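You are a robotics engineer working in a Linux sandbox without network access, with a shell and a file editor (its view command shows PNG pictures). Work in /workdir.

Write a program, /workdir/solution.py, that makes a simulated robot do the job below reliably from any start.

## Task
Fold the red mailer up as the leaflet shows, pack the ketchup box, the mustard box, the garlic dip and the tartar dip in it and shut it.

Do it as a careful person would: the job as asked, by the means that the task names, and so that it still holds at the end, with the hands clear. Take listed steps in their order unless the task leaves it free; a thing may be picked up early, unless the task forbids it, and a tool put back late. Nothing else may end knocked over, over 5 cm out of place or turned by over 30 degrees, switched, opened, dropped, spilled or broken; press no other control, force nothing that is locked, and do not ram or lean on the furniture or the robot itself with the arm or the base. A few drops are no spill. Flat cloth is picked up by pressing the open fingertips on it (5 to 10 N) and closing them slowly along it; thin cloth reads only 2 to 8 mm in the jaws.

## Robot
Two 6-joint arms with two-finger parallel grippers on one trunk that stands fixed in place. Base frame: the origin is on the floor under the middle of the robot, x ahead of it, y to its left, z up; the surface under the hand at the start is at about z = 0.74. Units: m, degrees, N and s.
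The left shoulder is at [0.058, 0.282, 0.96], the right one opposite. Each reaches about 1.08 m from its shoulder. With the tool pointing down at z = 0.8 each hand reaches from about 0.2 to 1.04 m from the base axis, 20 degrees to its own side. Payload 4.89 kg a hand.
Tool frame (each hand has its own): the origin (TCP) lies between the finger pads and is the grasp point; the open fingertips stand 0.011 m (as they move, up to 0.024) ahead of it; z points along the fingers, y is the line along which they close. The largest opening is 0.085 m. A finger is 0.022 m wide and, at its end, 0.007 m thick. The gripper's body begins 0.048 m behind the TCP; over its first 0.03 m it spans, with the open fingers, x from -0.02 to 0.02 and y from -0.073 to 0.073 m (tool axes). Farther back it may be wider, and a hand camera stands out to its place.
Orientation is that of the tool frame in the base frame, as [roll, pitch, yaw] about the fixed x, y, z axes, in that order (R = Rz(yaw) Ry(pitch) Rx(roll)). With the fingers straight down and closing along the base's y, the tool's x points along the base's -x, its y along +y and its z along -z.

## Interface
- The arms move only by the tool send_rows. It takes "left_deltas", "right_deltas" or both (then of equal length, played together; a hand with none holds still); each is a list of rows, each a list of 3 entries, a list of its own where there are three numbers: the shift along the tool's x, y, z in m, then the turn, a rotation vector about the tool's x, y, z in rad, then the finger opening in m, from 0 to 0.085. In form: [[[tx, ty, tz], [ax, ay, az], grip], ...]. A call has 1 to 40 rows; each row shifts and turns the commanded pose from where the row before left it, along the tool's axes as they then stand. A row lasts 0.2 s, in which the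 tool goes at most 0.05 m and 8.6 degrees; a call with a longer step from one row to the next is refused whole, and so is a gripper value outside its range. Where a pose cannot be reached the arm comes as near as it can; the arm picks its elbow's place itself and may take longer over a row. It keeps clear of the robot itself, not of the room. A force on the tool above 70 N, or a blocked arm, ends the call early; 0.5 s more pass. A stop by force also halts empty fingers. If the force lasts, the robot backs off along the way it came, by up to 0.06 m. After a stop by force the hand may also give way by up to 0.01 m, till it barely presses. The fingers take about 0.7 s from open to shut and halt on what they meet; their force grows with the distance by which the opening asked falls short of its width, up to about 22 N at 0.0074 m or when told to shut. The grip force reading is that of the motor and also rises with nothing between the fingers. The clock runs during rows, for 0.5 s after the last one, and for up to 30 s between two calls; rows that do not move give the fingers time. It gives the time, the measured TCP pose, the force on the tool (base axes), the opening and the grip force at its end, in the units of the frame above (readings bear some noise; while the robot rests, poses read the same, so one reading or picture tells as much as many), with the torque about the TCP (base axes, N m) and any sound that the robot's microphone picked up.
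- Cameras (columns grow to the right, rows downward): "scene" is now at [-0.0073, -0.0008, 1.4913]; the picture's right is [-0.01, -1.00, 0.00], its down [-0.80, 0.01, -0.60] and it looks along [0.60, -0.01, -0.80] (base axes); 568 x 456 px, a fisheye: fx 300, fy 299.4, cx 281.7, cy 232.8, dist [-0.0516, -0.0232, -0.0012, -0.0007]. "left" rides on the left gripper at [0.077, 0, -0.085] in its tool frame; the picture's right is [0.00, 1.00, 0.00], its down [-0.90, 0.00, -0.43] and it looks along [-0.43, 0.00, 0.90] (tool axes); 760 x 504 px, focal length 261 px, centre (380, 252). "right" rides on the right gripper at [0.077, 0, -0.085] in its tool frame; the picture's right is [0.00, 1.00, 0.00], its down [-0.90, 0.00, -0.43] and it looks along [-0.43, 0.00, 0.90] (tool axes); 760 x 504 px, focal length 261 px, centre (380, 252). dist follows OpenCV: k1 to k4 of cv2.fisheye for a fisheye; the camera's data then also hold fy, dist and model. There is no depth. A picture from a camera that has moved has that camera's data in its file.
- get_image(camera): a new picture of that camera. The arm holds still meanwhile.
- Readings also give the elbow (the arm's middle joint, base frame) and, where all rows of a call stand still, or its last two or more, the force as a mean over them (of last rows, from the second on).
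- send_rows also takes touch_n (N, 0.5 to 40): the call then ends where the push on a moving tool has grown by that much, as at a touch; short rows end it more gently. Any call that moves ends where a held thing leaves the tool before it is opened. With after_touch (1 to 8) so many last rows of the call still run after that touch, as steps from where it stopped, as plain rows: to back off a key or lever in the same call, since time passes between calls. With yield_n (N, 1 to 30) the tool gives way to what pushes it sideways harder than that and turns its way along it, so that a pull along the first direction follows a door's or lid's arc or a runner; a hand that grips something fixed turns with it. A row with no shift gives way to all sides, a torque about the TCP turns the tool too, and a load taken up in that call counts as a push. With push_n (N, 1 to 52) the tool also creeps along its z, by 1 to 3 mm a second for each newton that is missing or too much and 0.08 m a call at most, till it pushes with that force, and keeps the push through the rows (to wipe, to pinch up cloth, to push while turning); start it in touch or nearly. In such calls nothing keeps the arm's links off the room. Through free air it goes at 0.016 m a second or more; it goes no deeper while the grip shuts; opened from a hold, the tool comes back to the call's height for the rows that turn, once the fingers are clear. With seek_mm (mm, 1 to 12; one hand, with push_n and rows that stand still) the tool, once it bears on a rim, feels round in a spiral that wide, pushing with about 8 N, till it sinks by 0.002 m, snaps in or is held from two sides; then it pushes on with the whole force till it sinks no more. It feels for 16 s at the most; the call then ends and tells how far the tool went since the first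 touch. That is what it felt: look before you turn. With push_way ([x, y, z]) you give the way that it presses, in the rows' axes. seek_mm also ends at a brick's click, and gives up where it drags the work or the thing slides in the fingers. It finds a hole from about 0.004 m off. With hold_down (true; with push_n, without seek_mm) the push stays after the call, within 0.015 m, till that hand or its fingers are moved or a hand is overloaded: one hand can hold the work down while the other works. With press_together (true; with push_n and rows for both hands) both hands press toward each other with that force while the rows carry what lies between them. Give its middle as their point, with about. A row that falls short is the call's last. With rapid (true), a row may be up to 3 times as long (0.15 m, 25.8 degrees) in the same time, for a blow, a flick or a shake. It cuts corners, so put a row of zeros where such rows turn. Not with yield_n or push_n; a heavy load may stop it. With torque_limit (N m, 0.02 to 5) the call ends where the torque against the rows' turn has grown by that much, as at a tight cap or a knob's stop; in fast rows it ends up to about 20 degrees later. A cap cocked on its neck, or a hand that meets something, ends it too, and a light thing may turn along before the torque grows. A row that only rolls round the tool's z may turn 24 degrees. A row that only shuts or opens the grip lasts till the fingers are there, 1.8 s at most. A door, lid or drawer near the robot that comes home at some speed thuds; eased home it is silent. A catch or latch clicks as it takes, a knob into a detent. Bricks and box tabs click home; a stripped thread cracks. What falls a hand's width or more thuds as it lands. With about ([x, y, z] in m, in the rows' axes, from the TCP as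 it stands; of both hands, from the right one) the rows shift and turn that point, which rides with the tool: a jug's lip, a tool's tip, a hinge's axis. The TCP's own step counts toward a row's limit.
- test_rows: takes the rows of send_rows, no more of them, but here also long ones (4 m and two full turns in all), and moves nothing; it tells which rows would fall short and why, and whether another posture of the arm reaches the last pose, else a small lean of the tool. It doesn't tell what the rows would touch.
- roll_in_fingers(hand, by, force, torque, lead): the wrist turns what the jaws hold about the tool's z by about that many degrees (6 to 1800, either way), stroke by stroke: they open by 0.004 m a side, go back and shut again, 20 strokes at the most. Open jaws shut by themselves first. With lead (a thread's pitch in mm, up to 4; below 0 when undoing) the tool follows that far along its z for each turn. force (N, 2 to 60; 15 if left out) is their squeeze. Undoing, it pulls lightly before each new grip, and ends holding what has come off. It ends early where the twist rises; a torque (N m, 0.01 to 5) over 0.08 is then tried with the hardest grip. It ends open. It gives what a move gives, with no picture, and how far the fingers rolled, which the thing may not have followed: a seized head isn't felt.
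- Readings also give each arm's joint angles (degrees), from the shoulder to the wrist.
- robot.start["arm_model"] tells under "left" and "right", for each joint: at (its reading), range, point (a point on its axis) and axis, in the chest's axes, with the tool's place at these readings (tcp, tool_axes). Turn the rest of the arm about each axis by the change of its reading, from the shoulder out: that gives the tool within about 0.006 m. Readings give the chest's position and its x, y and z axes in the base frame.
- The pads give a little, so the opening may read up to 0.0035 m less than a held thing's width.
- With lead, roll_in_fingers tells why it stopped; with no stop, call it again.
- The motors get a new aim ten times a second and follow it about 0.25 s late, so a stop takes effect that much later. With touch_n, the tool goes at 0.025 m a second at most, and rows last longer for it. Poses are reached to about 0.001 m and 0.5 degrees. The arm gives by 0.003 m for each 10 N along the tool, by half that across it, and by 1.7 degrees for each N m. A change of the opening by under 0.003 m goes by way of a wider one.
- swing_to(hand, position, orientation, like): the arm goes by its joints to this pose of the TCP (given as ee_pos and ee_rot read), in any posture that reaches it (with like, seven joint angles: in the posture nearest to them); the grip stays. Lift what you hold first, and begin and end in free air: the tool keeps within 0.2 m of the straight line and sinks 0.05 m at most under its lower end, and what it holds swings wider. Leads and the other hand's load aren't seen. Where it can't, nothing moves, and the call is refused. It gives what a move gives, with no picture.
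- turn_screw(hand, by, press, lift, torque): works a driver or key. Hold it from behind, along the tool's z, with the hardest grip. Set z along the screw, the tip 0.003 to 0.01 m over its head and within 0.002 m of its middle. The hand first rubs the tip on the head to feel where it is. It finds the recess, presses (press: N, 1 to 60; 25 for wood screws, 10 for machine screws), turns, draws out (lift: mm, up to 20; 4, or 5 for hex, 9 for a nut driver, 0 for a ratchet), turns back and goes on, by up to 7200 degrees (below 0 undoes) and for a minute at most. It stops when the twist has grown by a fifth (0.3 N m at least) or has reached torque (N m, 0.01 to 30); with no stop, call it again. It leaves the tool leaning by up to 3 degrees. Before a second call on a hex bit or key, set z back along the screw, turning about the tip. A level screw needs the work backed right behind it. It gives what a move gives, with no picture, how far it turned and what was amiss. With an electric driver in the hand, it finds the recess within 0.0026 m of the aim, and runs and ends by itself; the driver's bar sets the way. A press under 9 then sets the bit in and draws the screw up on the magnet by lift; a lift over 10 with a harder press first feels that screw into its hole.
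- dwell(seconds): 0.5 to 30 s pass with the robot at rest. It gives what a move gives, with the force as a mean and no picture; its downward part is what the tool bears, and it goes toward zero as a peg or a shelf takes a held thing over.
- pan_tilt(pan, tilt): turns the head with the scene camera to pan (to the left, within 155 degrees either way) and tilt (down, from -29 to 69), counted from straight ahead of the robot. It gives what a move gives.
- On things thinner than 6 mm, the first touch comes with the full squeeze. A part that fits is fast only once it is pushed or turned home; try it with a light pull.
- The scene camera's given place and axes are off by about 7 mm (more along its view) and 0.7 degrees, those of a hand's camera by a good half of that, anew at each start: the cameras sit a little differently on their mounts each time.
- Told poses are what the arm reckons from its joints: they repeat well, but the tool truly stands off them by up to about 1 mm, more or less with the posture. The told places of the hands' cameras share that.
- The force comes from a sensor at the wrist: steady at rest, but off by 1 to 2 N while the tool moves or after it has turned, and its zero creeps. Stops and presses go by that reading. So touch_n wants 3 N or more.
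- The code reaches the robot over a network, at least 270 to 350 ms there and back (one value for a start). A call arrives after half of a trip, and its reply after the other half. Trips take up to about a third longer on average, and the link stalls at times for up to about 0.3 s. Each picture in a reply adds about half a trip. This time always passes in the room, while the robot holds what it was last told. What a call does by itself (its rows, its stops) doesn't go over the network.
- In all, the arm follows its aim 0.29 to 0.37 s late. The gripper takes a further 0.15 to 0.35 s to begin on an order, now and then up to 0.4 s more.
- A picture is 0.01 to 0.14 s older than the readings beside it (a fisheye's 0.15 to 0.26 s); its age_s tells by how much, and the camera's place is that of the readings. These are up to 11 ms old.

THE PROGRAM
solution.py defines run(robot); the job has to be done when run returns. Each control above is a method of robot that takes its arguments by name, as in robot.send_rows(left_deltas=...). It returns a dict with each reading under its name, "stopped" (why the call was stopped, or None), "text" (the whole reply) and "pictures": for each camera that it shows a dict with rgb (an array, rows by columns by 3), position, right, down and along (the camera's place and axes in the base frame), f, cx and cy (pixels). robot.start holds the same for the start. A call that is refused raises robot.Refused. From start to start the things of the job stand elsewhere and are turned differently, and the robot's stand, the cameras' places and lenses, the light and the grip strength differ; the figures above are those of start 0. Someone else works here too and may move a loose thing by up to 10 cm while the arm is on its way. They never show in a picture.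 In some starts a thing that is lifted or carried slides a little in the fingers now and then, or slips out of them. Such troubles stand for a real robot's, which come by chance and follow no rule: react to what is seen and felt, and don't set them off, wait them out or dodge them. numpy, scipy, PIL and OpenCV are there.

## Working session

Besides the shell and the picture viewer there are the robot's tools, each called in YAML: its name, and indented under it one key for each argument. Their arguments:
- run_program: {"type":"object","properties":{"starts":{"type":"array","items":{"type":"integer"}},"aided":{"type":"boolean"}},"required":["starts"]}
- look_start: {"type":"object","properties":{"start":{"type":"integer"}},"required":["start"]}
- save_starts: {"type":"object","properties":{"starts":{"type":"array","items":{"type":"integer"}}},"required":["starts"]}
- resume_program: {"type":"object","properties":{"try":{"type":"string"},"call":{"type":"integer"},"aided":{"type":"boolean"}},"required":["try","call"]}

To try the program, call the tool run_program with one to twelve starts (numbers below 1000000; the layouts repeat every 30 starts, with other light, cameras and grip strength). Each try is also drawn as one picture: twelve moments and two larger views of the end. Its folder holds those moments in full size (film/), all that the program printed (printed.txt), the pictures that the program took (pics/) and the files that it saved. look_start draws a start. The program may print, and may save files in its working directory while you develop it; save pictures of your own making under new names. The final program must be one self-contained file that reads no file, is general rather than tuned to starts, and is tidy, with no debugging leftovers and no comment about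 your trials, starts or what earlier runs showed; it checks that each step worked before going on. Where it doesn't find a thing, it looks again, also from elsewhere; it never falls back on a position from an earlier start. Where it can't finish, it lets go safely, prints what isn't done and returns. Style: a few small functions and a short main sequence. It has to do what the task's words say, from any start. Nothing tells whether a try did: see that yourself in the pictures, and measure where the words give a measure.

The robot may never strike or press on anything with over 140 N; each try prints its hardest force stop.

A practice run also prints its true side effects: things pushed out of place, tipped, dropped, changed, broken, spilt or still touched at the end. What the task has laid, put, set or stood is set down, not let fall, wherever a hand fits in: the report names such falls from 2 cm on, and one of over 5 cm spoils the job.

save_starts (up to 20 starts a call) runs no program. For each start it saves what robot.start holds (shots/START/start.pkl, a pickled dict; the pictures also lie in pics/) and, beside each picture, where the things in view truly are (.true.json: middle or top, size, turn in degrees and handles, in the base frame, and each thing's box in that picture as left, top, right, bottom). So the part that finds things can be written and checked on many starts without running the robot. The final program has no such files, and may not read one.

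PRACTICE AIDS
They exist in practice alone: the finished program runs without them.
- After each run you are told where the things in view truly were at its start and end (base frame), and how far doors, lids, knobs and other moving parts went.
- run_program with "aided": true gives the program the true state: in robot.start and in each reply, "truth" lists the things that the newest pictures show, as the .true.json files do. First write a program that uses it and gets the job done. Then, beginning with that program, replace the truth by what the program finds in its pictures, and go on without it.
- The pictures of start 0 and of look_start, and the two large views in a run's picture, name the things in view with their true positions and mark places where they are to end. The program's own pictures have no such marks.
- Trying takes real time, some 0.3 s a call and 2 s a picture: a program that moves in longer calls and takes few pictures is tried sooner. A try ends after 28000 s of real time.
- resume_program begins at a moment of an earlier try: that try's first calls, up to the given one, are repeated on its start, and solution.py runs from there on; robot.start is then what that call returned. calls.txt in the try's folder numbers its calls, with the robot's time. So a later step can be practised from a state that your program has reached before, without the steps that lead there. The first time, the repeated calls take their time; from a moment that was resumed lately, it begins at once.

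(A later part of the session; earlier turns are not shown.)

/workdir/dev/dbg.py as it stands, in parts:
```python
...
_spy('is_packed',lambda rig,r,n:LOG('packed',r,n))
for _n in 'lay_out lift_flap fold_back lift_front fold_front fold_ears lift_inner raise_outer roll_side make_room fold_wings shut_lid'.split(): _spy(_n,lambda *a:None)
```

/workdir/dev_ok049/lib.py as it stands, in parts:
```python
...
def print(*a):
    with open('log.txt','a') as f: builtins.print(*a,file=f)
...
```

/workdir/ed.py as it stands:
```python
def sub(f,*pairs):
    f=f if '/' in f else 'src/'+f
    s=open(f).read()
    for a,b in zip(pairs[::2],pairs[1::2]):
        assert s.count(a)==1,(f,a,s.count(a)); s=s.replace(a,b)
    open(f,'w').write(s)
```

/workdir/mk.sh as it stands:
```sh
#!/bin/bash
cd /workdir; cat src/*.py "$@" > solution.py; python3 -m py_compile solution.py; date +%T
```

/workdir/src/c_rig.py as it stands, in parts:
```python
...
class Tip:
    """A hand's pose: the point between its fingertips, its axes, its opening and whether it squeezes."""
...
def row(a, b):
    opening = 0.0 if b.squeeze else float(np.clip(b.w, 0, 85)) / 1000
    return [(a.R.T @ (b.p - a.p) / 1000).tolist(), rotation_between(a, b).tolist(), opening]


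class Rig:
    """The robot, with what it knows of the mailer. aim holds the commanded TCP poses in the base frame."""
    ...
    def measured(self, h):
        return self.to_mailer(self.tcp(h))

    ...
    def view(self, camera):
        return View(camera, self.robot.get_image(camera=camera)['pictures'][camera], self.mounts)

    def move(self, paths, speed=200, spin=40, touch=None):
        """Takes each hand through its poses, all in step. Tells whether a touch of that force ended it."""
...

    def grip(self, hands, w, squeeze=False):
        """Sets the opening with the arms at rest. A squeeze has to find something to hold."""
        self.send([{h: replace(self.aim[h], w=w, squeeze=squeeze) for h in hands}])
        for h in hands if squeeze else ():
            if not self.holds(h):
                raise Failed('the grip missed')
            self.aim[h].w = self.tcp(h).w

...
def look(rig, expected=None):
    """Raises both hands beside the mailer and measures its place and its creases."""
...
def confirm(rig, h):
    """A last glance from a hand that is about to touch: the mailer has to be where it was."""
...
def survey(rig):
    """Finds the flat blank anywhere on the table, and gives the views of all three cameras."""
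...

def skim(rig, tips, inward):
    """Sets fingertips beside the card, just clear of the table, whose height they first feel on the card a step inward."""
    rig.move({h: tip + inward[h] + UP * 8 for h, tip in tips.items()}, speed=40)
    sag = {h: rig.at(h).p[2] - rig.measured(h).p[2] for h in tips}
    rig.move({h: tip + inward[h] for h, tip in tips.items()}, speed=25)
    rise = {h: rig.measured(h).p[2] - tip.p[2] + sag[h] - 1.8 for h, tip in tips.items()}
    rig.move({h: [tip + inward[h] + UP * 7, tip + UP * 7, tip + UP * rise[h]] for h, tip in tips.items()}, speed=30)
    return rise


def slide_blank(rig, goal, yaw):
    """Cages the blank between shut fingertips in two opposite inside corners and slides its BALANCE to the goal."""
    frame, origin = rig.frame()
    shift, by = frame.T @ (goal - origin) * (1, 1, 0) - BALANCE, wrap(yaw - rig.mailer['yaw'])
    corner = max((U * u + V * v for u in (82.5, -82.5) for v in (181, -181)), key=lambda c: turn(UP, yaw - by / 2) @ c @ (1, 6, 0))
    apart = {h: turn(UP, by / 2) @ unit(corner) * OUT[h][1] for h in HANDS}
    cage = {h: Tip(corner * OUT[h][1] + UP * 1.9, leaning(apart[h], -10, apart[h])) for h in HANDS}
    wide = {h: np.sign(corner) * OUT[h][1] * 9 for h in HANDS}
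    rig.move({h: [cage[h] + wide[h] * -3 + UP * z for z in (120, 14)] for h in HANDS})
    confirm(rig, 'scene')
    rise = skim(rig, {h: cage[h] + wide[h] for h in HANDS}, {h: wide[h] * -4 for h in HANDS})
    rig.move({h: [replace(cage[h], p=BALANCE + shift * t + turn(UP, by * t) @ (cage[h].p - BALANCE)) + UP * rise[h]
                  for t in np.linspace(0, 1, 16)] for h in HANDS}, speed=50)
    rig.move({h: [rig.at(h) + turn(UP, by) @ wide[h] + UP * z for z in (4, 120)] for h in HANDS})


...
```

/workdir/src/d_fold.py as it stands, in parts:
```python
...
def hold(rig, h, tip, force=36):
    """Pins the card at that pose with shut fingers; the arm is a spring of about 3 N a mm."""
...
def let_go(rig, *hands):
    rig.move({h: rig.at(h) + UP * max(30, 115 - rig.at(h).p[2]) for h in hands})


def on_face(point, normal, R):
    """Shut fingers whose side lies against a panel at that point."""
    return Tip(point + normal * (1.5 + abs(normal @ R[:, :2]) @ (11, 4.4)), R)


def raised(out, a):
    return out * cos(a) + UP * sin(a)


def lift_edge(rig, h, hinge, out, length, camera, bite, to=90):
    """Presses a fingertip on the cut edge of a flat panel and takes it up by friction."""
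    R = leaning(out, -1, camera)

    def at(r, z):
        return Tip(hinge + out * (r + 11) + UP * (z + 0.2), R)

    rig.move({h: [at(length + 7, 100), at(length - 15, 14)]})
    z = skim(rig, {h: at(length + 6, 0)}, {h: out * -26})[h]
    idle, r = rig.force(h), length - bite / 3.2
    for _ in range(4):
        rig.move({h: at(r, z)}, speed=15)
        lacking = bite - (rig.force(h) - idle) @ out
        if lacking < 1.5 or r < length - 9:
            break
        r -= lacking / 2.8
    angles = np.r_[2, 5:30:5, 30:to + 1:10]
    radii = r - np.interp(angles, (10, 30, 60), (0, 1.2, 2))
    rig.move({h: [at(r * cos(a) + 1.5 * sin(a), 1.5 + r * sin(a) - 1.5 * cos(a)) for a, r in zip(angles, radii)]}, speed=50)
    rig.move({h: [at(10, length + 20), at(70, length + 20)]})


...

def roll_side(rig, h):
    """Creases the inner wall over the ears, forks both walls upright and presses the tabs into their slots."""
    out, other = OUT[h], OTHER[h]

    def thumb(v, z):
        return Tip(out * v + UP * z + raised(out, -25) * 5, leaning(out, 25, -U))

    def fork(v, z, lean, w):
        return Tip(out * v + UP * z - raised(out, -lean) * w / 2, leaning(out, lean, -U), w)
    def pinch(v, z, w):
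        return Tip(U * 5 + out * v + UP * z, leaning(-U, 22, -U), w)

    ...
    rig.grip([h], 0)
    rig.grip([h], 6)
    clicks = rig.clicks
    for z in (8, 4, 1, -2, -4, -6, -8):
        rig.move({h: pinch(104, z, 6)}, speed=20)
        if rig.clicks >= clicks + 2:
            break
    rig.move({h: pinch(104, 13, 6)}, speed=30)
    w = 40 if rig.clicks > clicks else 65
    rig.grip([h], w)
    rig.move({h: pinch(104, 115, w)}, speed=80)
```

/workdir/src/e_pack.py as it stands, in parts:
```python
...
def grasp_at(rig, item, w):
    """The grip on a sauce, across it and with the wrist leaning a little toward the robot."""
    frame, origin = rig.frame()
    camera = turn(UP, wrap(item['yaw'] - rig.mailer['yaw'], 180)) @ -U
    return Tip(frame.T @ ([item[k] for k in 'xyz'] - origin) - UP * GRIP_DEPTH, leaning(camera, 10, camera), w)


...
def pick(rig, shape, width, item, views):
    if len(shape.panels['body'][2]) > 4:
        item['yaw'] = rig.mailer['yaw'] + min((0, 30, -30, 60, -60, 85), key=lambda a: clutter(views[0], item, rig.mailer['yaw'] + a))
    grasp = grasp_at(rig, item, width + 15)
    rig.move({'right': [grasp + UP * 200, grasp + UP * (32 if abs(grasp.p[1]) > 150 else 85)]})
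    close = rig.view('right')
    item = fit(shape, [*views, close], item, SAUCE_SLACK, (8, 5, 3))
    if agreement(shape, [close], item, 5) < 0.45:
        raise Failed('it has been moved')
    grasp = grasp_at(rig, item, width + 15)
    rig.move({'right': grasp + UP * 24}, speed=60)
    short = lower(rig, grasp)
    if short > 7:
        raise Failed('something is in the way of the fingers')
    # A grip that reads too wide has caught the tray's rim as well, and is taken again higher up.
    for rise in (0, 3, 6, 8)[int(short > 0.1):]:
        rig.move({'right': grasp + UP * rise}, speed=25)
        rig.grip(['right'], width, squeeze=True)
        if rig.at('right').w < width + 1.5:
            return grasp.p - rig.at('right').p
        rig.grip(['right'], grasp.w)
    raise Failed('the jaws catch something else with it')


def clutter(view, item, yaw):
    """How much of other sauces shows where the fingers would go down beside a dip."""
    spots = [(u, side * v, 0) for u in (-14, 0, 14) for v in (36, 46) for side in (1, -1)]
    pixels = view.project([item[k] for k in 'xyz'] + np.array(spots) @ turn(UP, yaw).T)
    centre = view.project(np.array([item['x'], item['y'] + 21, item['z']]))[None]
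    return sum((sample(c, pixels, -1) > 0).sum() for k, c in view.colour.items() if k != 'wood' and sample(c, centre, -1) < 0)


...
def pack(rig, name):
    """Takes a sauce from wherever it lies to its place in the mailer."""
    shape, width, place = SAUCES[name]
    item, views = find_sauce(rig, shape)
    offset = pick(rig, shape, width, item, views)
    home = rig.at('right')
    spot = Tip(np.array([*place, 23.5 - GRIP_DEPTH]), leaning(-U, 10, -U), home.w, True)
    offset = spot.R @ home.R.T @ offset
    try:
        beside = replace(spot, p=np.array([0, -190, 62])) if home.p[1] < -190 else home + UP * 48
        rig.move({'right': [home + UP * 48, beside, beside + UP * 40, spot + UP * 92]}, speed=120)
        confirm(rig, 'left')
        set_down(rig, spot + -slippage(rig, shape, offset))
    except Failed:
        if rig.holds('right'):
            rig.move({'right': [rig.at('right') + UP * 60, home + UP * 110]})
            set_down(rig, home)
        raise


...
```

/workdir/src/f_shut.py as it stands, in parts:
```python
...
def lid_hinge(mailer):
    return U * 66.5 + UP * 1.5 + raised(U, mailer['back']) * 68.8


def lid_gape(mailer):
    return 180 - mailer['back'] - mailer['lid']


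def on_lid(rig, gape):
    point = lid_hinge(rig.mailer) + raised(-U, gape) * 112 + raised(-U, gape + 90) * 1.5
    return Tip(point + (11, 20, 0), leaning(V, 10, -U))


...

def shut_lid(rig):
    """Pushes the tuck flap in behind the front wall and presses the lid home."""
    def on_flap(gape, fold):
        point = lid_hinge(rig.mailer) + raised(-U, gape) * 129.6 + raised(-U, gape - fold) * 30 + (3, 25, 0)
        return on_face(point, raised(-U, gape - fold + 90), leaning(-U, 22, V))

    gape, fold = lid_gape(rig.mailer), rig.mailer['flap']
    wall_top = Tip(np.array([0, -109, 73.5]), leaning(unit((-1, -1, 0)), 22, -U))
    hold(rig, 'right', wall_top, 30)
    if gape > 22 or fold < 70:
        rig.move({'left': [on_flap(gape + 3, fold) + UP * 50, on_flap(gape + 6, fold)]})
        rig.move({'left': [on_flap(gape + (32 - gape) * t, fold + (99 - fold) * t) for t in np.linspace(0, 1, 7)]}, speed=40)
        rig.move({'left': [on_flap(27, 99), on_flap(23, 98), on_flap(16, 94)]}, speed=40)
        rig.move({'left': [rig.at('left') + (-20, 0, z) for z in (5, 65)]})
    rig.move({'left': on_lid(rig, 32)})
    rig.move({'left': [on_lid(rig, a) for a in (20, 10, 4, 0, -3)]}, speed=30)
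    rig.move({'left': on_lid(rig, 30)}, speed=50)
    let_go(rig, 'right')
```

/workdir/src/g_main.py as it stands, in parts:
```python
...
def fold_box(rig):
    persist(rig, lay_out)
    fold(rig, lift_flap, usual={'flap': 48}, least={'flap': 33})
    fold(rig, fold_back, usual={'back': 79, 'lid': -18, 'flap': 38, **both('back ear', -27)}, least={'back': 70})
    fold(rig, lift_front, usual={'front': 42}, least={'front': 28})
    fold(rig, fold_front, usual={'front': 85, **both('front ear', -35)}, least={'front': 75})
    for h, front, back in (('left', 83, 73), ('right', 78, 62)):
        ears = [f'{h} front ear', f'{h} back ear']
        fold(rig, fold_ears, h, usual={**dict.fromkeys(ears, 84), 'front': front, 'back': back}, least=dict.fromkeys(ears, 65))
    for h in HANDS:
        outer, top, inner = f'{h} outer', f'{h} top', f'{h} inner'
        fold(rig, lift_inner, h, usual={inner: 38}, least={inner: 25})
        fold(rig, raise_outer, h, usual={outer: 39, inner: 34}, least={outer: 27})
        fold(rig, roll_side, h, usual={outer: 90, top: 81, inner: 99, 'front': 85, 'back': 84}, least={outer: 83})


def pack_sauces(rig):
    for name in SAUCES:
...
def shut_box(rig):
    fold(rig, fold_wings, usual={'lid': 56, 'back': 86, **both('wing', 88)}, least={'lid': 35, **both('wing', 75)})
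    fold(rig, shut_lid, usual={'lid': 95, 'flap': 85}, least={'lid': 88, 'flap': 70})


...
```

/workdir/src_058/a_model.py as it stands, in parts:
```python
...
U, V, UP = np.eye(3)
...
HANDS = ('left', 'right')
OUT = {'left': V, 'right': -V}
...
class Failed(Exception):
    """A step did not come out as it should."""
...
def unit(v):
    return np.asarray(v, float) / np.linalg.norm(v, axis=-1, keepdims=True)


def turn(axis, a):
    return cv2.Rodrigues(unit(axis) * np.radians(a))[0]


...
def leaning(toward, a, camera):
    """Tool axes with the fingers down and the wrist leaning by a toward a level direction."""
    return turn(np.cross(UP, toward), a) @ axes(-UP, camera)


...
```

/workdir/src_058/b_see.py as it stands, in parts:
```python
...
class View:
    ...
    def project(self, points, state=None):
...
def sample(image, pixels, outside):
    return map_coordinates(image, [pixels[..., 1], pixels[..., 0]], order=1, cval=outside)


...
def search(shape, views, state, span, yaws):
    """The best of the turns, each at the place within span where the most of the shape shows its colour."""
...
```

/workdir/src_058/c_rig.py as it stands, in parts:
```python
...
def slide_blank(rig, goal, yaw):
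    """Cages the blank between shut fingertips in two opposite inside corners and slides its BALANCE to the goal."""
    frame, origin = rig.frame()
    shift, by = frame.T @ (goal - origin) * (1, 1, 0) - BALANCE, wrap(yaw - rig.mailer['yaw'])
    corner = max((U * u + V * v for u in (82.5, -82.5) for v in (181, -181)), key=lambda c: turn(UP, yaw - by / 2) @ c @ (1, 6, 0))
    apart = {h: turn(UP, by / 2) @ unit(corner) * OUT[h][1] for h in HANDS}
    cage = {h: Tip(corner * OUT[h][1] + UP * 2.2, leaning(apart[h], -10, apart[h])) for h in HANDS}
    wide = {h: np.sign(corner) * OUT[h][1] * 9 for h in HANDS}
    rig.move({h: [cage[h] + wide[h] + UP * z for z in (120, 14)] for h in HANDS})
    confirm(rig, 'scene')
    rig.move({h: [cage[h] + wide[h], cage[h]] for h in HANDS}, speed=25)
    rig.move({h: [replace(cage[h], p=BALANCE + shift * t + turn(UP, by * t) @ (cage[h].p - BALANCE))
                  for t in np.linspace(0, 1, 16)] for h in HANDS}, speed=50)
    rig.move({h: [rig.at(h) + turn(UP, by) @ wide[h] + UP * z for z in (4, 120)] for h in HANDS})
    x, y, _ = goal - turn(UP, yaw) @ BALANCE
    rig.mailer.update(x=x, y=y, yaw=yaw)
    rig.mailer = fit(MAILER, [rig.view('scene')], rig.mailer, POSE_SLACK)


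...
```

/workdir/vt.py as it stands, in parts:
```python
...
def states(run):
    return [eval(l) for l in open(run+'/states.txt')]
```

```bash
cd /workdir
cat > dev/e7.py <<'EOF'

def run(robot):
    rig=Rig(robot); survey(rig); count={}
    corner=U*82.5+V*181
    for k in range(10):
        name=('single','double')[k%2]
        apart={h:unit(corner)*OUT[h][1] for h in HANDS}
        cage={h:Tip(corner*OUT[h][1]+UP*(1.0 if name=='single' else 1.5),leaning(apart[h],-10,apart[h])@turn(U,0 if name=='single' else 7)) for h in HANDS}
        def at(h,a): return replace(cage[h],p=turn(UP,a)@cage[h].p)
        rig.move({h:[at(h,0)+apart[h]*12+UP*14] for h in HANDS})
        a=0
        for to in (0,22,-22,22,-22,22,-22,0):
            for _ in range(6):
                try:
                    rig.move({h:[at(h,0)+apart[h]*12,at(h,0)] if a==to==0 else [at(h,b) for b in np.linspace(a,to,12)] for h in HANDS},speed=50 if a!=to else 25); break
                except Failed as e:
                    count[name]=count.get(name,0)+1; p=rig.at('left').p; a=np.degrees(np.arctan2(p[1],p[0])-np.arctan2(181,82.5))
            a=to
        rig.move({h:[at(h,0)+apart[h]*12+UP*14] for h in HANDS})
    print(count)
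EOF
./mk.sh dev/dbg.py dev/e7.py
```

```text
02:34:04
```

run_program:
  starts: [8,24]
  aided: true

```text
start 8: the program crashed; ended at 531 s after 220 calls; force stops 132, the hardest at 70 N; side effects: none; picture: runs/064_start8/film.png
truly, at the start (base frame, m): red mailer middle [0.441, 0.232, 0.741], turned -37.0 degrees; ketchup box middle [0.443, -0.248, 0.758], turned -174.0 degrees; red mailer inside top [0.444, 0.235, 0.743], turned -37.0 degrees; mustard box middle [0.444, -0.163, 0.758], turned -174.0 degrees; garlic dip middle [0.577, -0.236, 0.758], turned 96.0 degrees; tartar dip middle [0.568, -0.152, 0.758], turned 96.0 degrees; mailer leaflet middle [0.758, -0.199, 0.873], turned -91.0 degrees; red mailer right back ear middle [0.609, 0.229, 0.741], turned to 0.0 degrees (shut 90.0, open 0.0); sampler tray middle [0.503, -0.202, 0.748], turned 96.0 degrees; red mailer right lid wing middle [0.661, 0.318, 0.741], turned to 0.0 degrees (shut 90.0, open 0.0); red mailer right wall top middle [0.585, 0.122, 0.741], turned to 0.0 degrees (shut 90.0, open 0.0); red mailer right outer wall middle [0.555, 0.145, 0.741], turned to 0.0 degrees (shut 90.0, open 0.0); red mailer right inner wall middle [0.615, 0.1, 0.741], turned to 0.0 degrees (shut 90.0, open 0.0); red mailer back wall middle [0.502, 0.312, 0.741], turned to -0.0 degrees (shut 90.0, open 0.0); red mailer lid middle [0.562, 0.391, 0.741], turned to 0.0 degrees (shut 90.0, open 0.0); red mailer right front ear middle [0.488, 0.071, 0.741], turned to -0.0 degrees (shut 90.0, open 0.0)
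truly, at the end (base frame, m): red mailer middle [0.538, 0.258, 0.742], turned -7.0 degrees; ketchup box middle [0.443, -0.248, 0.758], turned -174.0 degrees; red mailer inside top [0.538, 0.262, 0.743], turned -7.0 degrees; mustard box middle [0.444, -0.163, 0.758], turned -174.0 degrees; garlic dip middle [0.577, -0.236, 0.758], turned 96.0 degrees; tartar dip middle [0.568, -0.152, 0.758], turned 96.0 degrees; red mailer left back ear middle [0.416, 0.373, 0.742], turned to 0.0 degrees (shut 90.0, open 0.0); red mailer front wall middle [0.526, 0.158, 0.742], turned to -0.0 degrees (shut 90.0, open 0.0); red mailer left lid wing middle [0.44, 0.472, 0.741], turned to 0.0 degrees (shut 90.0, open 0.0); red mailer left inner wall middle [0.321, 0.284, 0.742], turned to 0.0 degrees (shut 90.0, open 0.0); red mailer left wall top middle [0.358, 0.279, 0.742], turned to -0.0 degrees (shut 90.0, open 0.0); red mailer left outer wall middle [0.396, 0.275, 0.742], turned to 0.0 degrees (shut 90.0, open 0.0); red mailer right front ear middle [0.66, 0.142, 0.742], turned to 0.0 degrees (shut 90.0, open 0.0); red mailer left front ear middle [0.392, 0.175, 0.742], turned to 0.2 degrees (shut 90.0, open 0.0); red mailer back wall middle [0.55, 0.358, 0.741], turned to 0.0 degrees (shut 90.0, open 0.0); red mailer lid middle [0.562, 0.457, 0.741], turned to -0.0 degrees (shut 90.0, open 0.0)
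truly, parts that move: red mailer right back ear turns from 90 (shut) to 0 (open) degrees: 0 at the start, 0 to 0 on the way, 0 at the end; red mailer right lid wing turns from 90 (shut) to 0 (open) degrees: 0 at the start, 0 to 0 on the way, 0 at the end; red mailer right wall top turns from 90 (shut) to 0 (open) degrees: 0 at the start, 0 to 0.1 on the way, 0 at the end; red mailer right outer wall turns from 90 (shut) to 0 (open) degrees: 0 at the start, 0 to 0.2 on the way, -0 at the end; red mailer right inner wall turns from 90 (shut) to 0 (open) degrees: 0 at the start, 0 to 0 on the way, -0 at the end; red mailer back wall turns from 90 (shut) to 0 (open) degrees: -0 at the start, -0 to -0 on the way, 0 at the end; red mailer lid turns from 90 (shut) to 0 (open) degrees: 0 at the start, 0 to 0 on the way, -0 at the end; red mailer right front ear turns from 90 (shut) to 0 (open) degrees: -0 at the start, -0.1 to 0.6 on the way, 0 at the end
Traceback (most recent call last):
  File "solution.py", line 1140, in run
    rig.move({h:[at(h,0)+apart[h]*12+UP*14] for h in HANDS})
    ~~~~~~~~^^^^^^^^^^^^^^^^^^^^^^^^^^^^^^^^^^^^^^^^^^^^^^^^
  File "solution.py", line 336, in move
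    return self.send(poses, **({'touch_n': touch} if touch else {}))
           ~~~~~~~~~^^^^^^^^^^^^^^^^^^^^^^^^^^^^^^^^^^^^^^^^^^^^^^^^
  File "solution.py", line 1076, in _send2
    try: return _send(s,poses,**o)
                ~~~~~^^^^^^^^^^^^^
  File "solution.py", line 354, in send
    raise Failed(stop)
<run_path>.Failed: stopped in row 1 (left hand): the force on the tool passed its limit at 70 N (the readings are from after the stop); the commanded pose is now the measured one

start 24: the program ran to its end; ended at 463 s after 157 calls; force stops 54, the hardest at 70 N; side effects: none; picture: runs/064_start24/film.png
truly, at the start (base frame, m): red mailer middle [0.526, 0.245, 0.741], turned -74.0 degrees; ketchup box middle [0.616, -0.253, 0.758], turned -53.0 degrees; red mailer inside top [0.53, 0.246, 0.743], turned -74.0 degrees; mustard box middle [0.542, -0.296, 0.758], turned -53.0 degrees; garlic dip middle [0.537, -0.144, 0.758], turned -143.0 degrees; tartar dip middle [0.47, -0.194, 0.758], turned -143.0 degrees; red mailer right outer wall middle [0.566, 0.108, 0.741], turned to 0.0 degrees (shut 90.0, open 0.0); red mailer right back ear middle [0.659, 0.143, 0.741], turned to 0.0 degrees (shut 90.0, open 0.0); red mailer back wall middle [0.623, 0.273, 0.741], turned to -0.0 degrees (shut 90.0, open 0.0); red mailer right wall top middle [0.576, 0.071, 0.741], turned to 0.0 degrees (shut 90.0, open 0.0); sampler tray middle [0.545, -0.225, 0.748], turned -143.0 degrees; red mailer right inner wall middle [0.587, 0.035, 0.741], turned to 0.0 degrees (shut 90.0, open 0.0); red mailer right front ear middle [0.468, 0.088, 0.741], turned to -0.0 degrees (shut 90.0, open 0.0); red mailer right lid wing middle [0.754, 0.182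, 0.741], turned to 0.0 degrees (shut 90.0, open 0.0); red mailer front wall middle [0.429, 0.217, 0.741], turned to 0.0 degrees (shut 90.0, open 0.0); teal t-shirt middle [0.511, -0.569, 0.784], its own corners (two of the hem, then the upper outer ends) [[0.523, -0.638, 0.741], [0.519, -0.428, 0.749], [0.572, -0.515, 0.741], [0.562, -0.554, 0.741]], the middle of its top edge [0.584, -0.499, 0.741], 14% lying open
truly, at the end (base frame, m): red mailer middle [0.53, 0.243, 0.742], turned -76.0 degrees; ketchup box middle [0.616, -0.253, 0.758], turned -53.0 degrees; red mailer inside top [0.534, 0.244, 0.743], turned -76.0 degrees; mustard box middle [0.542, -0.296, 0.758], turned -53.0 degrees; garlic dip middle [0.537, -0.144, 0.758], turned -143.0 degrees; tartar dip middle [0.47, -0.194, 0.758], turned -143.0 degrees; red mailer right front ear middle [0.466, 0.088, 0.742], turned to 0.0 degrees (shut 90.0, open 0.0); red mailer left back ear middle [0.594, 0.398, 0.742], turned to 0.0 degrees (shut 90.0, open 0.0); red mailer left wall top middle [0.486, 0.419, 0.742], turned to 0.1 degrees (shut 90.0, open 0.0); red mailer left inner wall middle [0.477, 0.455, 0.742], turned to -0.0 degrees (shut 90.0, open 0.0); red mailer right wall top middle [0.574, 0.068, 0.742], turned to 0.1 degrees (shut 90.0, open 0.0); red mailer right inner wall middle [0.583, 0.032, 0.742], turned to -0.0 degrees (shut 90.0, open 0.0); red mailer right outer wall middle [0.565, 0.104, 0.742], turned to -0.0 degrees (shut 90.0, open 0.0); red mailer left outer wall middle [0.495, 0.382, 0.742], turned to -0.0 degrees (shut 90.0, open 0.0); red mailer left lid wing middle [0.696, 0.411, 0.742], turned to 0.0 degrees (shut 90.0, open 0.0); red mailer front wall middle [0.432, 0.219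, 0.742], turned to 0.0 degrees (shut 90.0, open 0.0)
truly, parts that move: red mailer right outer wall turns from 90 (shut) to 0 (open) degrees: 0 at the start, 0 to 0 on the way, -0 at the end; red mailer right back ear turns from 90 (shut) to 0 (open) degrees: 0 at the start, 0 to 0 on the way, 0 at the end; red mailer back wall turns from 90 (shut) to 0 (open) degrees: -0 at the start, -0 to -0 on the way, -0 at the end; red mailer right wall top turns from 90 (shut) to 0 (open) degrees: 0 at the start, 0 to 0.1 on the way, 0.1 at the end; red mailer right inner wall turns from 90 (shut) to 0 (open) degrees: 0 at the start, 0 to 0 on the way, -0 at the end; red mailer right front ear turns from 90 (shut) to 0 (open) degrees: -0 at the start, -0 to 0.2 on the way, 0 at the end; red mailer right lid wing turns from 90 (shut) to 0 (open) degrees: 0 at the start, 0 to 0 on the way, 0 at the end; red mailer front wall turns from 90 (shut) to 0 (open) degrees: 0 at the start, 0 to 0 on the way, 0 at the end
{'single': 54}
```

```bash
cd /workdir && python3 - <<'EOF'
import re
for s in (8,24):
    out=[];n=0;hands={}
    for l in open(f'runs/064_start{s}/log.txt'):
        m=re.search(r'\|l\[-?\d+,-?\d+,(-?\d+)\]',l)
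        if '70 N' in l: n+=1; k=re.search(r'\((\w+) hand',l)[1]; hands[k]=hands.get(k,0)+1
        elif m and int(m[1])>=12: out.append(n); n=0
    print(s,out+[n],hands)
EOF
```

```text
8 [0, 0, 27, 0, 0, 0, 28, 0, 0, 0, 21, 0, 1, 0, 27, 0, 0, 0, 28] {'left': 132}
24 [0, 0, 10, 0, 0, 0, 11, 0, 0, 0, 10, 0, 0, 0, 9, 0, 0, 0, 14, 0, 0, 0] {'left': 54}
```

```bash
cd /workdir && python3 - <<'EOF'
import re,glob,collections
D=collections.defaultdict(list)
for f in glob.glob('runs/063_*/log.txt'):
    L=open(f).read().split('\n'); 
    for i,l in enumerate(L):
        m=re.match(r'   confirm ag(\S+) (\S+)',l)
        if m: D[L[i-1].split()[2]].append((round(max(map(abs,eval(m[2]))),1),float(m[1])))
for k,v in D.items(): print(k,len(v),sorted(x for x,_ in v)[-5:],sorted(a for _,a in v)[:4])
EOF
python3 - <<'EOF'
from ed import sub
sub('c_rig.py',
'''UP * 1.9, leaning(apart[h], -10, apart[h])) for h in HANDS}''','''UP * 1.2, leaning(apart[h], -10, apart[h]) @ turn(U, 7)) for h in HANDS}''',
'''    cage = {h: Tip(''','''    # Tilted both ways, the fingertips glide on one corner and do not snag.
    cage = {h: Tip(''',
'''wide[h] * -3 + UP''','''wide[h] + UP''',
'''    rise = skim(rig, {h: cage[h] + wide[h] for h in HANDS}, {h: wide[h] * -4 for h in HANDS})
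''','''    rig.move({h: [cage[h] + wide[h], cage[h]] for h in HANDS}, speed=25)
''',''' + UP * rise[h]
                  for''','''
                  for''',
'''    def grip(self, hands''','''    def reaches(self, h, path):
        poses = [self.aim[h], *map(self.to_base, path)]
        return 'short' not in self.robot.test_rows(**{f'{h}_deltas': [row(a, b) for a, b in zip(poses, poses[1:])]})['text']

    def grip(self, hands''')
s=open('src/c_rig.py').read(); a=s.index('def skim'); b=s.index('def slide_blank'); open('src/c_rig.py','w').write(s[:a]+s[b:])
sub('d_fold.py',
'''def lift_edge(''','''def skim(rig, h, tip, inward):
    """Sets the fingertips beside the card, just clear of the table, whose height they first feel on the card."""
    rig.move({h: tip + inward + UP * 8}, speed=40)
    sag = rig.at(h).p[2] - rig.measured(h).p[2]
    rig.move({h: tip + inward}, speed=25)
    rise = rig.measured(h).p[2] - tip.p[2] + sag - 2
    rig.move({h: [tip + inward + UP * 7, tip + UP * 7, tip + UP * rise]}, speed=30)
    return rise


def lift_edge(''',
'''skim(rig, {h: at(length + 6, 0)}, {h: out * -26})[h]''','''skim(rig, h, at(length + 6, 0), out * -26)''')
sub('e_pack.py',
'''"""The grip on a sauce, across it and with the wrist leaning a little toward the robot."""''','''"""The grip across a sauce, with the wrist leaning toward the hand's camera."""''',
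'''leaning(camera, 10, camera), w)
''','''leaning(camera, item.get('lean', 0), camera), w)


def choose_grasp(rig, shape, item, view):
    """The sauce with the turn and the lean of a grip within reach. A lean keeps the hand off the lid."""
    yaws = [item['yaw']]
    if len(shape.panels['body'][2]) > 4:
        yaws = sorted(rig.mailer['yaw'] + np.array([0, 30, -30, 60, -60, -85]), key=lambda yaw: clutter(view, shape, item, yaw))
    for trial in ({**item, 'yaw': yaw, 'lean': lean} for lean in (10, 2, -6) for yaw in yaws):
        grasp = grasp_at(rig, trial, 60)
        if rig.reaches('right', [grasp + UP * 200, grasp + (-10, 0, -5)]):
            return trial
    raise Failed('it is out of reach')
''',
'''    if len(shape.panels['body'][2]) > 4:
        item['yaw'] = rig.mailer['yaw'] + min((0, 30, -30, 60, -60, 85), key=lambda a: clutter(views[0], item, rig.mailer['yaw'] + a))
''','',
'''def clutter(view, item, yaw):''','''def clutter(view, shape, item, yaw):''',
'''    centre = view.project(np.array([item['x'], item['y'] + 21, item['z']]))[None]
''','',
'''if k != 'wood' and sample(c, centre, -1) < 0)''','''if k not in ('wood', shape.colour))''',
'''    offset = pick(rig''','''    item = choose_grasp(rig, shape, item, views[0])
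    offset = pick(rig''',
'''GRIP_DEPTH]), leaning(-U, 10, -U), home.w''','''GRIP_DEPTH]), leaning(-U, item['lean'], -U), home.w''')
s=open('src/f_shut.py').read(); s=s[:s.index('def shut_lid')]+'''def on_flap(rig, gape, fold):
    return lid_hinge(rig.mailer) + raised(-U, gape) * 129.6 + raised(-U, gape - fold) * 30


def lift_lid(rig):
    """Hooks a finger under the flap and lifts the lid till the flap can swing past the front wall."""
    def hook(gape):
        return Tip(on_flap(rig, gape, rig.mailer['flap']) + (0, 75, -8), leaning(V, 65, -U))

    first = hook(lid_gape(rig.mailer) - 8)
    rig.move({'left': [first + (0, 60, 60), first + V * 50]})
    rig.move({'left': [first, hook(30), hook(42), hook(42) + V * 60, hook(42) + (0, 60, 50)]}, speed=60)


def tuck_flap(rig):
    """One hand pins a side wall while the other pushes the flap in behind the front wall."""
    def at(gape, fold):
        return on_face(on_flap(rig, gape, fold) + (3, -25, 0), raised(-U, gape - fold + 90), leaning(-U, 22, V))

    if lid_gape(rig.mailer) < 29:
        lift_lid(rig)
        look(rig, {'lid': 56, 'flap': 42})
    gape, fold = lid_gape(rig.mailer), rig.mailer['flap']
    hold(rig, 'right', Tip(np.array([36, -112.5, 72]), leaning(U, 6, V)), 30)
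    rig.move({'left': [at(gape + 3, fold) + UP * 50, at(gape + 6, fold)]})
    rig.move({'left': [at(gape + (35 - gape) * t, fold + (99 - fold) * t) for t in np.linspace(0, 1, 7)]}, speed=40)
    rig.move({'left': [at(28, 99), at(23, 98), at(16, 94)]}, speed=40)
    rig.move({'left': [rig.at('left') + (-20, 0, z) for z in (5, 65)]})
    rig.move({'right': [rig.at('right') + UP * 30, rig.at('right') + (-30, -40, 110)]})


def press_lid(rig):
    rig.move({'left': on_lid(rig, 32)})
    confirm(rig, 'right')
    rig.move({'left': [on_lid(rig, a) for a in (20, 10, 4, 0, -3)]}, speed=30)
    rig.move({'left': on_lid(rig, 30)}, speed=50)
'''
open('src/f_shut.py','w').write(s)
sub('g_main.py',"""    fold(rig, shut_lid, usual={'lid': 95, 'flap': 85}, least={'lid': 88, 'flap': 70})""",
"""    fold(rig, tuck_flap, usual={'lid': 78, 'flap': 92}, least={'lid': 66, 'flap': 75})
    fold(rig, press_lid, usual={'lid': 95, 'flap': 85}, least={'lid': 90, 'flap': 70})""")
sub('dev/dbg.py','shut_lid','tuck_flap press_lid')
EOF
cat > rs.py <<'EOF'
"""rs.py <run dir> <call> '<code>' : writes dev/r.py, which resumes with the state of that look"""
import sys,subprocess
n,m,mo,T=[s for s in map(eval,open(f'runs/{sys.argv[1]}/states.txt')) if s[0]==int(sys.argv[2])][-1]
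open('dev/r.py','w').write(f'''
TRIES=2
def run(robot):
    rig=Rig(robot); _N[0]={n}; rig.mailer={m!r}; rig.mounts.update({mo!r})
    try:
        {sys.argv[3]}
        print('done')
    except Failed as e: print('failed',e)
def TUCK(rig):
    G=globals(); f=G['fold']; G['fold']=lambda rig,a,*x,**k: None if a.__name__=='fold_wings' else f(rig,a,*x,**k); shut_box(rig)
''')
subprocess.run(['./mk.sh','dev/dbg.py','dev/r.py'])
EOF
python3 rs.py 063_start8 323 'TUCK(rig)'
```

```text
slide_blank 14 [0.4, 0.4, 0.5, 0.5, 0.6] [0.91, 0.94, 0.94, 0.95]
hold 106 [0.9, 1.3, 1.7, 2.9, 4.8] [0.64, 0.72, 0.74, 0.76]
steady_end_walls 8 [0.3, 0.3, 0.4, 0.4, 0.5] [0.8, 0.87, 0.87, 0.87]
pack 24 [0.8, 0.8, 0.9, 1.2, 1.6] [0.74, 0.75, 0.77, 0.77]
fold_wings 7 [0.7, 0.9, 1.1, 1.3, 4.2] [0.91, 0.96, 0.97, 0.97]
02:53:51
```

resume_program:
  try: "063_start8"
  call: 323
  aided: true

```text
start 8: the program ran to its end; ended at 714 s after 19 calls; force stops 0; side effects: none; picture: runs/065_start8/film.png
truly, at the start (base frame, m): red mailer middle [0.441, 0.232, 0.741], turned -37.0 degrees; ketchup box middle [0.443, -0.248, 0.758], turned -174.0 degrees; red mailer inside top [0.444, 0.235, 0.743], turned -37.0 degrees; mustard box middle [0.444, -0.163, 0.758], turned -174.0 degrees; garlic dip middle [0.577, -0.236, 0.758], turned 96.0 degrees; tartar dip middle [0.568, -0.152, 0.758], turned 96.0 degrees; mailer leaflet middle [0.758, -0.199, 0.873], turned -91.0 degrees; red mailer right back ear middle [0.609, 0.229, 0.741], turned to 0.0 degrees (shut 90.0, open 0.0); sampler tray middle [0.503, -0.202, 0.748], turned 96.0 degrees; red mailer right lid wing middle [0.661, 0.318, 0.741], turned to 0.0 degrees (shut 90.0, open 0.0); red mailer right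 wall top middle [0.585, 0.122, 0.741], turned to 0.0 degrees (shut 90.0, open 0.0); red mailer right outer wall middle [0.555, 0.145, 0.741], turned to 0.0 degrees (shut 90.0, open 0.0); red mailer right inner wall middle [0.615, 0.1, 0.741], turned to 0.0 degrees (shut 90.0, open 0.0); red mailer back wall middle [0.502, 0.312, 0.741], turned to -0.0 degrees (shut 90.0, open 0.0); red mailer lid middle [0.562, 0.391, 0.741], turned to 0.0 degrees (shut 90.0, open 0.0); red mailer right front ear middle [0.488, 0.071, 0.741], turned to -0.0 degrees (shut 90.0, open 0.0)
truly, at the end (base frame, m): red mailer middle [0.616, 0.228, 0.741], turned -86.0 degrees; red mailer right wall top middle [0.622, 0.123, 0.811], turned to 87.7 degrees (shut 90.0, open 0.0); red mailer left wall top middle [0.609, 0.334, 0.811], turned to 83.4 degrees (shut 90.0, open 0.0); red mailer right front ear middle [0.583, 0.121, 0.777], turned to 89.5 degrees (shut 90.0, open 0.0); red mailer left front ear middle [0.57, 0.331, 0.777], turned to 89.6 degrees (shut 90.0, open 0.0); red mailer right outer wall middle [0.622, 0.12, 0.776], turned to 89.6 degrees (shut 90.0, open 0.0); red mailer left outer wall middle [0.609, 0.337, 0.776], turned to 89.6 degrees (shut 90.0, open 0.0); red mailer right lid wing middle [0.63, 0.132, 0.782], turned to 89.1 degrees (shut 90.0, open 0.0); red mailer left lid wing middle [0.617, 0.326, 0.782], turned to 89.1 degrees (shut 90.0, open 0.0); red mailer right inner wall middle [0.622, 0.127, 0.777], turned to 91.7 degrees (shut 90.0, open 0.0); red mailer left inner wall middle [0.609, 0.33, 0.777], turned to 96.0 degrees (shut 90.0, open 0.0); red mailer lid middle [0.624, 0.229, 0.808], turned to 97.4 degrees (shut 90.0, open 0.0); red mailer front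 wall middle [0.547, 0.224, 0.776], turned to 85.6 degrees (shut 90.0, open 0.0); red mailer tuck flap middle [0.556, 0.225, 0.775], turned to 81.4 degrees (shut 90.0, open 0.0); red mailer back wall middle [0.685, 0.233, 0.776], turned to 84.6 degrees (shut 90.0, open 0.0); mailer leaflet middle [0.758, -0.199, 0.873], turned -91.0 degrees
truly, parts that move: red mailer right back ear turns from 90 (shut) to 0 (open) degrees: 0 at the start, -32.7 to 155.7 on the way, 89.5 at the end; red mailer right lid wing turns from 90 (shut) to 0 (open) degrees: 0 at the start, 0 to 92.3 on the way, 89.1 at the end; red mailer right wall top turns from 90 (shut) to 0 (open) degrees: 0 at the start, -2.7 to 89.1 on the way, 87.7 at the end; red mailer right outer wall turns from 90 (shut) to 0 (open) degrees: 0 at the start, 0 to 90.4 on the way, 89.6 at the end; red mailer right inner wall turns from 90 (shut) to 0 (open) degrees: 0 at the start, 0 to 110.6 on the way, 91.7 at the end; red mailer back wall turns from 90 (shut) to 0 (open) degrees: -0 at the start, -0 to 149.6 on the way, 84.6 at the end; red mailer lid turns from 90 (shut) to 0 (open) degrees: 0 at the start, -37.4 to 97.5 on the way, 97.4 at the end; red mailer right front ear turns from 90 (shut) to 0 (open) degrees: -0 at the start, -71.6 to 160.2 on the way, 89.5 at the end
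done
```

```bash
cd /workdir; cat runs/065*/log.txt | sed 's/LFE.*ag/ag/' | cut -c1-150
```

```text
#324 679s hold |r[36,-113,86] w0 F[3,0,-4] BW=86 L=60 LFE=90 LIW=95 LLW=88 LOW=90 LWT=84 M=[614,228,741,4,0] RBE=90 RFE=90 RIW=100 RLW=88 ROW=90 RWT=7
   confirm ag0.94 [-0.0,0.4,0.0]
#326 682s hold |r[36,-112,72] w0 F[-2,-2,18] RIW=94 RWT=86
#327 683s hold |r[36,-111,72] w0 F[-3,-2,21] RIW=92 RWT=88
#328 687s tuck_flap |l[-56,-25,156] w0 F[-1,-2,2] (r[-3,-2,21]) FW=86
#329 689s tuck_flap |l[-51,-25,122] w0 F[-5,-2,6] (r[-1,-1,20]) TF=93
#330 692s tuck_flap |l[-64,-25,79] w0 F[-5,-2,4] (r[1,-1,21]) L=74 M=[616,228,741,4,0] TF=95
#331 694s tuck_flap |l[-82,-25,143] w0 F[0,-2,2] (r[0,-1,22]) TF=93 ket=[619,161,753,-177,0]
#332 696s tuck_flap |r[6,-152,169] w0 F[3,0,-5] 
#333 699s look |l[-50,170,200] w0 F[0,0,0] |r[-51,-170,200] w0 F[1,0,0] 
@@ #335 real1116 [615.1,226.6,3.8] FW88 BW84 L75 TF91 ag0.97 err[-0.9,-1.4,-0.2] LFE-5 LWT-3 LIW+4 RFE-4 RBE-7 RWT-8 RIW+8
#336 704s press_lid |l[-9,20,131] w0 F[0,-1,0] 
   confirm ag0.94 [-0.0,-0.3,0.0]
#338 708s press_lid |l[-27,20,69] w0 F[-2,0,7] L=98 LBE=90 TF=81
#339 711s press_lid |l[-12,20,128] w0 F[0,0,0] 
#340 713s look |l[-50,171,201] w0 F[0,0,0] |r[-50,-170,200] w0 F[0,-1,0] 
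@@ #342 real1139 [615.5,226.6,3.8] FW87 BW84 L95 TF85 ag0.97 err[-0.5,-1.4,-0.2] TF+4 LFE-5 LBE-6 LIW+3 RFE-5 RBE-7 RWT-6 RIW+7
```

View /workdir/runs/065_start8/film.png

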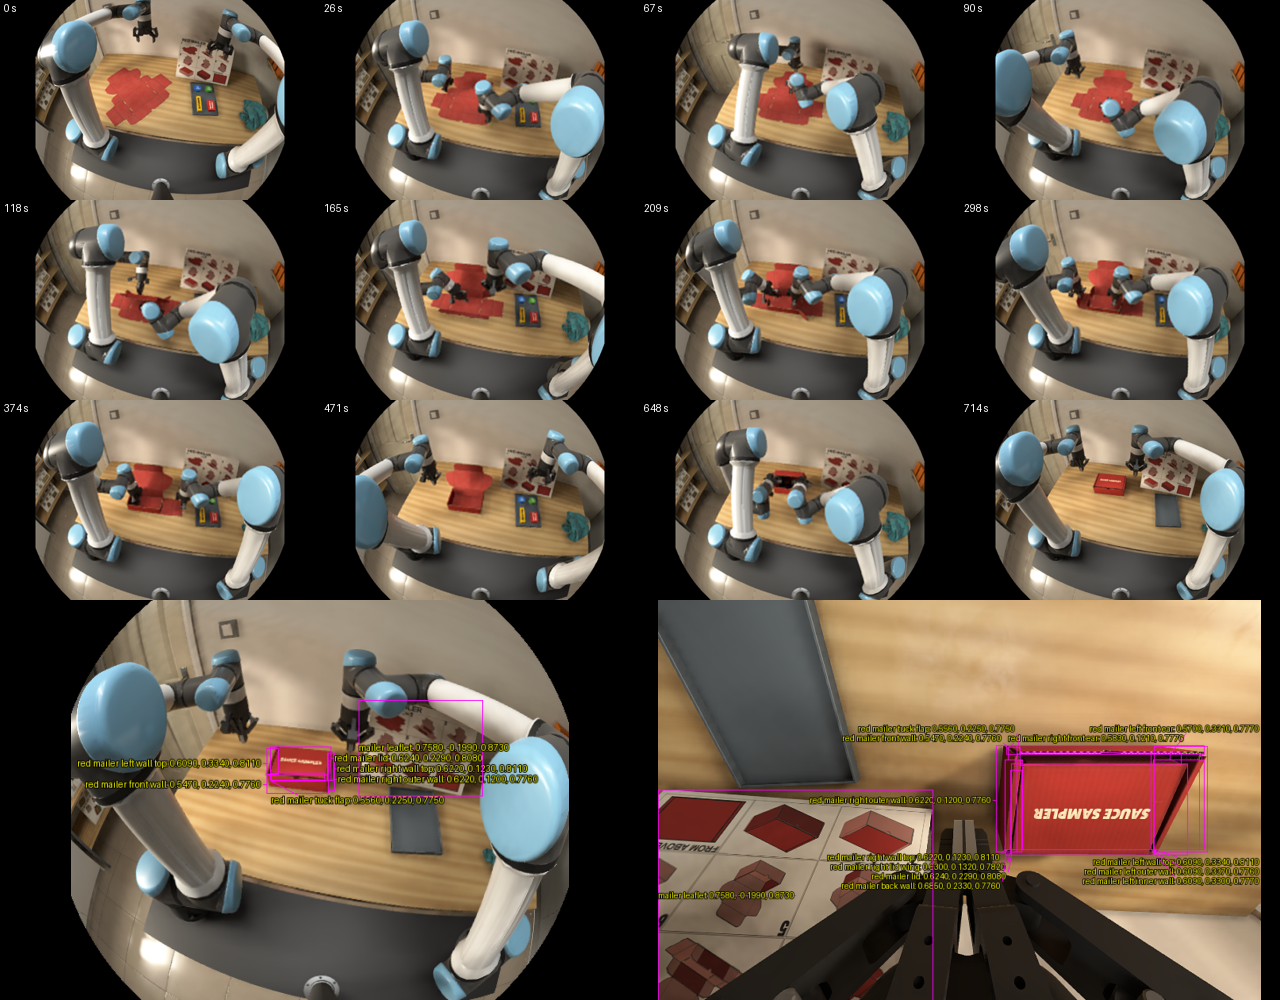

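```bash
cd /workdir && python3 - <<'EOF'
from ed import sub
sub('f_shut.py',"(20, 10, 4, 0, -3)","(20, 10, 4, -1)",
"hold(rig, 'right', Tip(np.array([36, -112.5, 72]), leaning(U, 6, V)), 30)","hold(rig, 'right', on_wall('right', 36), 30)")
sub('d_fold.py','''    w = 40 if rig.clicks > clicks else 65
    rig.grip([h], w)
    rig.move({h: pinch(104, 115, w)}, speed=80)
''','''    w = 40 if rig.clicks > clicks else 65
    rig.grip([h], w)
    rig.move({h: pinch(104, 115, w)}, speed=80)
''','''def roll_side(''','''def on_wall(h, u):
    """Shut fingertips across the top of a rolled side wall."""
    return Tip(U * u + OUT[h] * 112.5 + UP * 72, leaning(U, 6, -OUT[h]))


def seat_side(rig, h):
    hold(rig, h, on_wall(h, 0), 28)
    let_go(rig, h)


def roll_side(''')
sub('g_main.py',"""least={outer: 83})
""","""least={outer: 83})
    for h in HANDS:
        fold(rig, seat_side, h, usual={f'{h} outer': 90, f'{h} top': 87, f'{h} inner': 93}, least={f'{h} outer': 83})
""")
EOF
python3 rs.py 063_start8 323 "rig.move({'left':[on_lid(rig,a) for a in (70,40,20,5,20,50)]},speed=70); look(rig,{'lid':72,'flap':35}); TUCK(rig)"
```

```text
03:14:45
```

resume_program:
  try: "063_start8"
  call: 323
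  aided: true

```text
start 8: the program ran to its end; ended at 750 s after 35 calls; force stops 0; side effects: none; picture: runs/066_start8/film.png
truly, at the start (base frame, m): red mailer middle [0.441, 0.232, 0.741], turned -37.0 degrees; ketchup box middle [0.443, -0.248, 0.758], turned -174.0 degrees; red mailer inside top [0.444, 0.235, 0.743], turned -37.0 degrees; mustard box middle [0.444, -0.163, 0.758], turned -174.0 degrees; garlic dip middle [0.577, -0.236, 0.758], turned 96.0 degrees; tartar dip middle [0.568, -0.152, 0.758], turned 96.0 degrees; mailer leaflet middle [0.758, -0.199, 0.873], turned -91.0 degrees; red mailer right back ear middle [0.609, 0.229, 0.741], turned to 0.0 degrees (shut 90.0, open 0.0); sampler tray middle [0.503, -0.202, 0.748], turned 96.0 degrees; red mailer right lid wing middle [0.661, 0.318, 0.741], turned to 0.0 degrees (shut 90.0, open 0.0); red mailer right wall top middle [0.585, 0.122, 0.741], turned to 0.0 degrees (shut 90.0, open 0.0); red mailer right outer wall middle [0.555, 0.145, 0.741], turned to 0.0 degrees (shut 90.0, open 0.0); red mailer right inner wall middle [0.615, 0.1, 0.741], turned to 0.0 degrees (shut 90.0, open 0.0); red mailer back wall middle [0.502, 0.312, 0.741], turned to -0.0 degrees (shut 90.0, open 0.0); red mailer lid middle [0.562, 0.391, 0.741], turned to 0.0 degrees (shut 90.0, open 0.0); red mailer right front ear middle [0.488, 0.071, 0.741], turned to -0.0 degrees (shut 90.0, open 0.0)
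truly, at the end (base frame, m): red mailer middle [0.617, 0.229, 0.741], turned -87.0 degrees; red mailer left wall top middle [0.612, 0.334, 0.811], turned to 83.5 degrees (shut 90.0, open 0.0); red mailer right wall top middle [0.623, 0.124, 0.811], turned to 87.9 degrees (shut 90.0, open 0.0); red mailer left front ear middle [0.573, 0.332, 0.777], turned to 89.6 degrees (shut 90.0, open 0.0); red mailer right front ear middle [0.584, 0.122, 0.777], turned to 89.5 degrees (shut 90.0, open 0.0); red mailer left lid wing middle [0.62, 0.327, 0.783], turned to 89.1 degrees (shut 90.0, open 0.0); red mailer right lid wing middle [0.629, 0.132, 0.783], turned to 89.1 degrees (shut 90.0, open 0.0); red mailer left outer wall middle [0.612, 0.338, 0.776], turned to 89.6 degrees (shut 90.0, open 0.0); red mailer right outer wall middle [0.623, 0.121, 0.776], turned to 89.6 degrees (shut 90.0, open 0.0); red mailer left inner wall middle [0.612, 0.33, 0.777], turned to 95.9 degrees (shut 90.0, open 0.0); red mailer right inner wall middle [0.622, 0.128, 0.777], turned to 91.5 degrees (shut 90.0, open 0.0); red mailer lid middle [0.625, 0.23, 0.809], turned to 96.0 degrees (shut 90.0, open 0.0); red mailer tuck flap middle [0.557, 0.226, 0.778], turned to 82.7 degrees (shut 90.0, open 0.0); red mailer front wall middle [0.548, 0.226, 0.776], turned to 85.6 degrees (shut 90.0, open 0.0); red mailer back wall middle [0.687, 0.233, 0.776], turned to 84.7 degrees (shut 90.0, open 0.0); mailer leaflet middle [0.758, -0.199, 0.873], turned -91.0 degrees
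truly, parts that move: red mailer right back ear turns from 90 (shut) to 0 (open) degrees: 0 at the start, 0 to 0 on the way, 0 at the end; red mailer right lid wing turns from 90 (shut) to 0 (open) degrees: 0 at the start, 0 to 89.1 on the way, 89.1 at the end; red mailer right wall top turns from 90 (shut) to 0 (open) degrees: 0 at the start, 0 to 89.1 on the way, 87.9 at the end; red mailer right outer wall turns from 90 (shut) to 0 (open) degrees: 0 at the start, 0 to 90.4 on the way, 89.6 at the end; red mailer right inner wall turns from 90 (shut) to 0 (open) degrees: 0 at the start, 0 to 100.2 on the way, 91.5 at the end; red mailer back wall turns from 90 (shut) to 0 (open) degrees: -0 at the start, -0 to 87.4 on the way, 84.7 at the end; red mailer lid turns from 90 (shut) to 0 (open) degrees: 0 at the start, 0 to 96 on the way, 96 at the end; red mailer right front ear turns from 90 (shut) to 0 (open) degrees: -0 at the start, -0 to 90 on the way, 89.5 at the end
done
```

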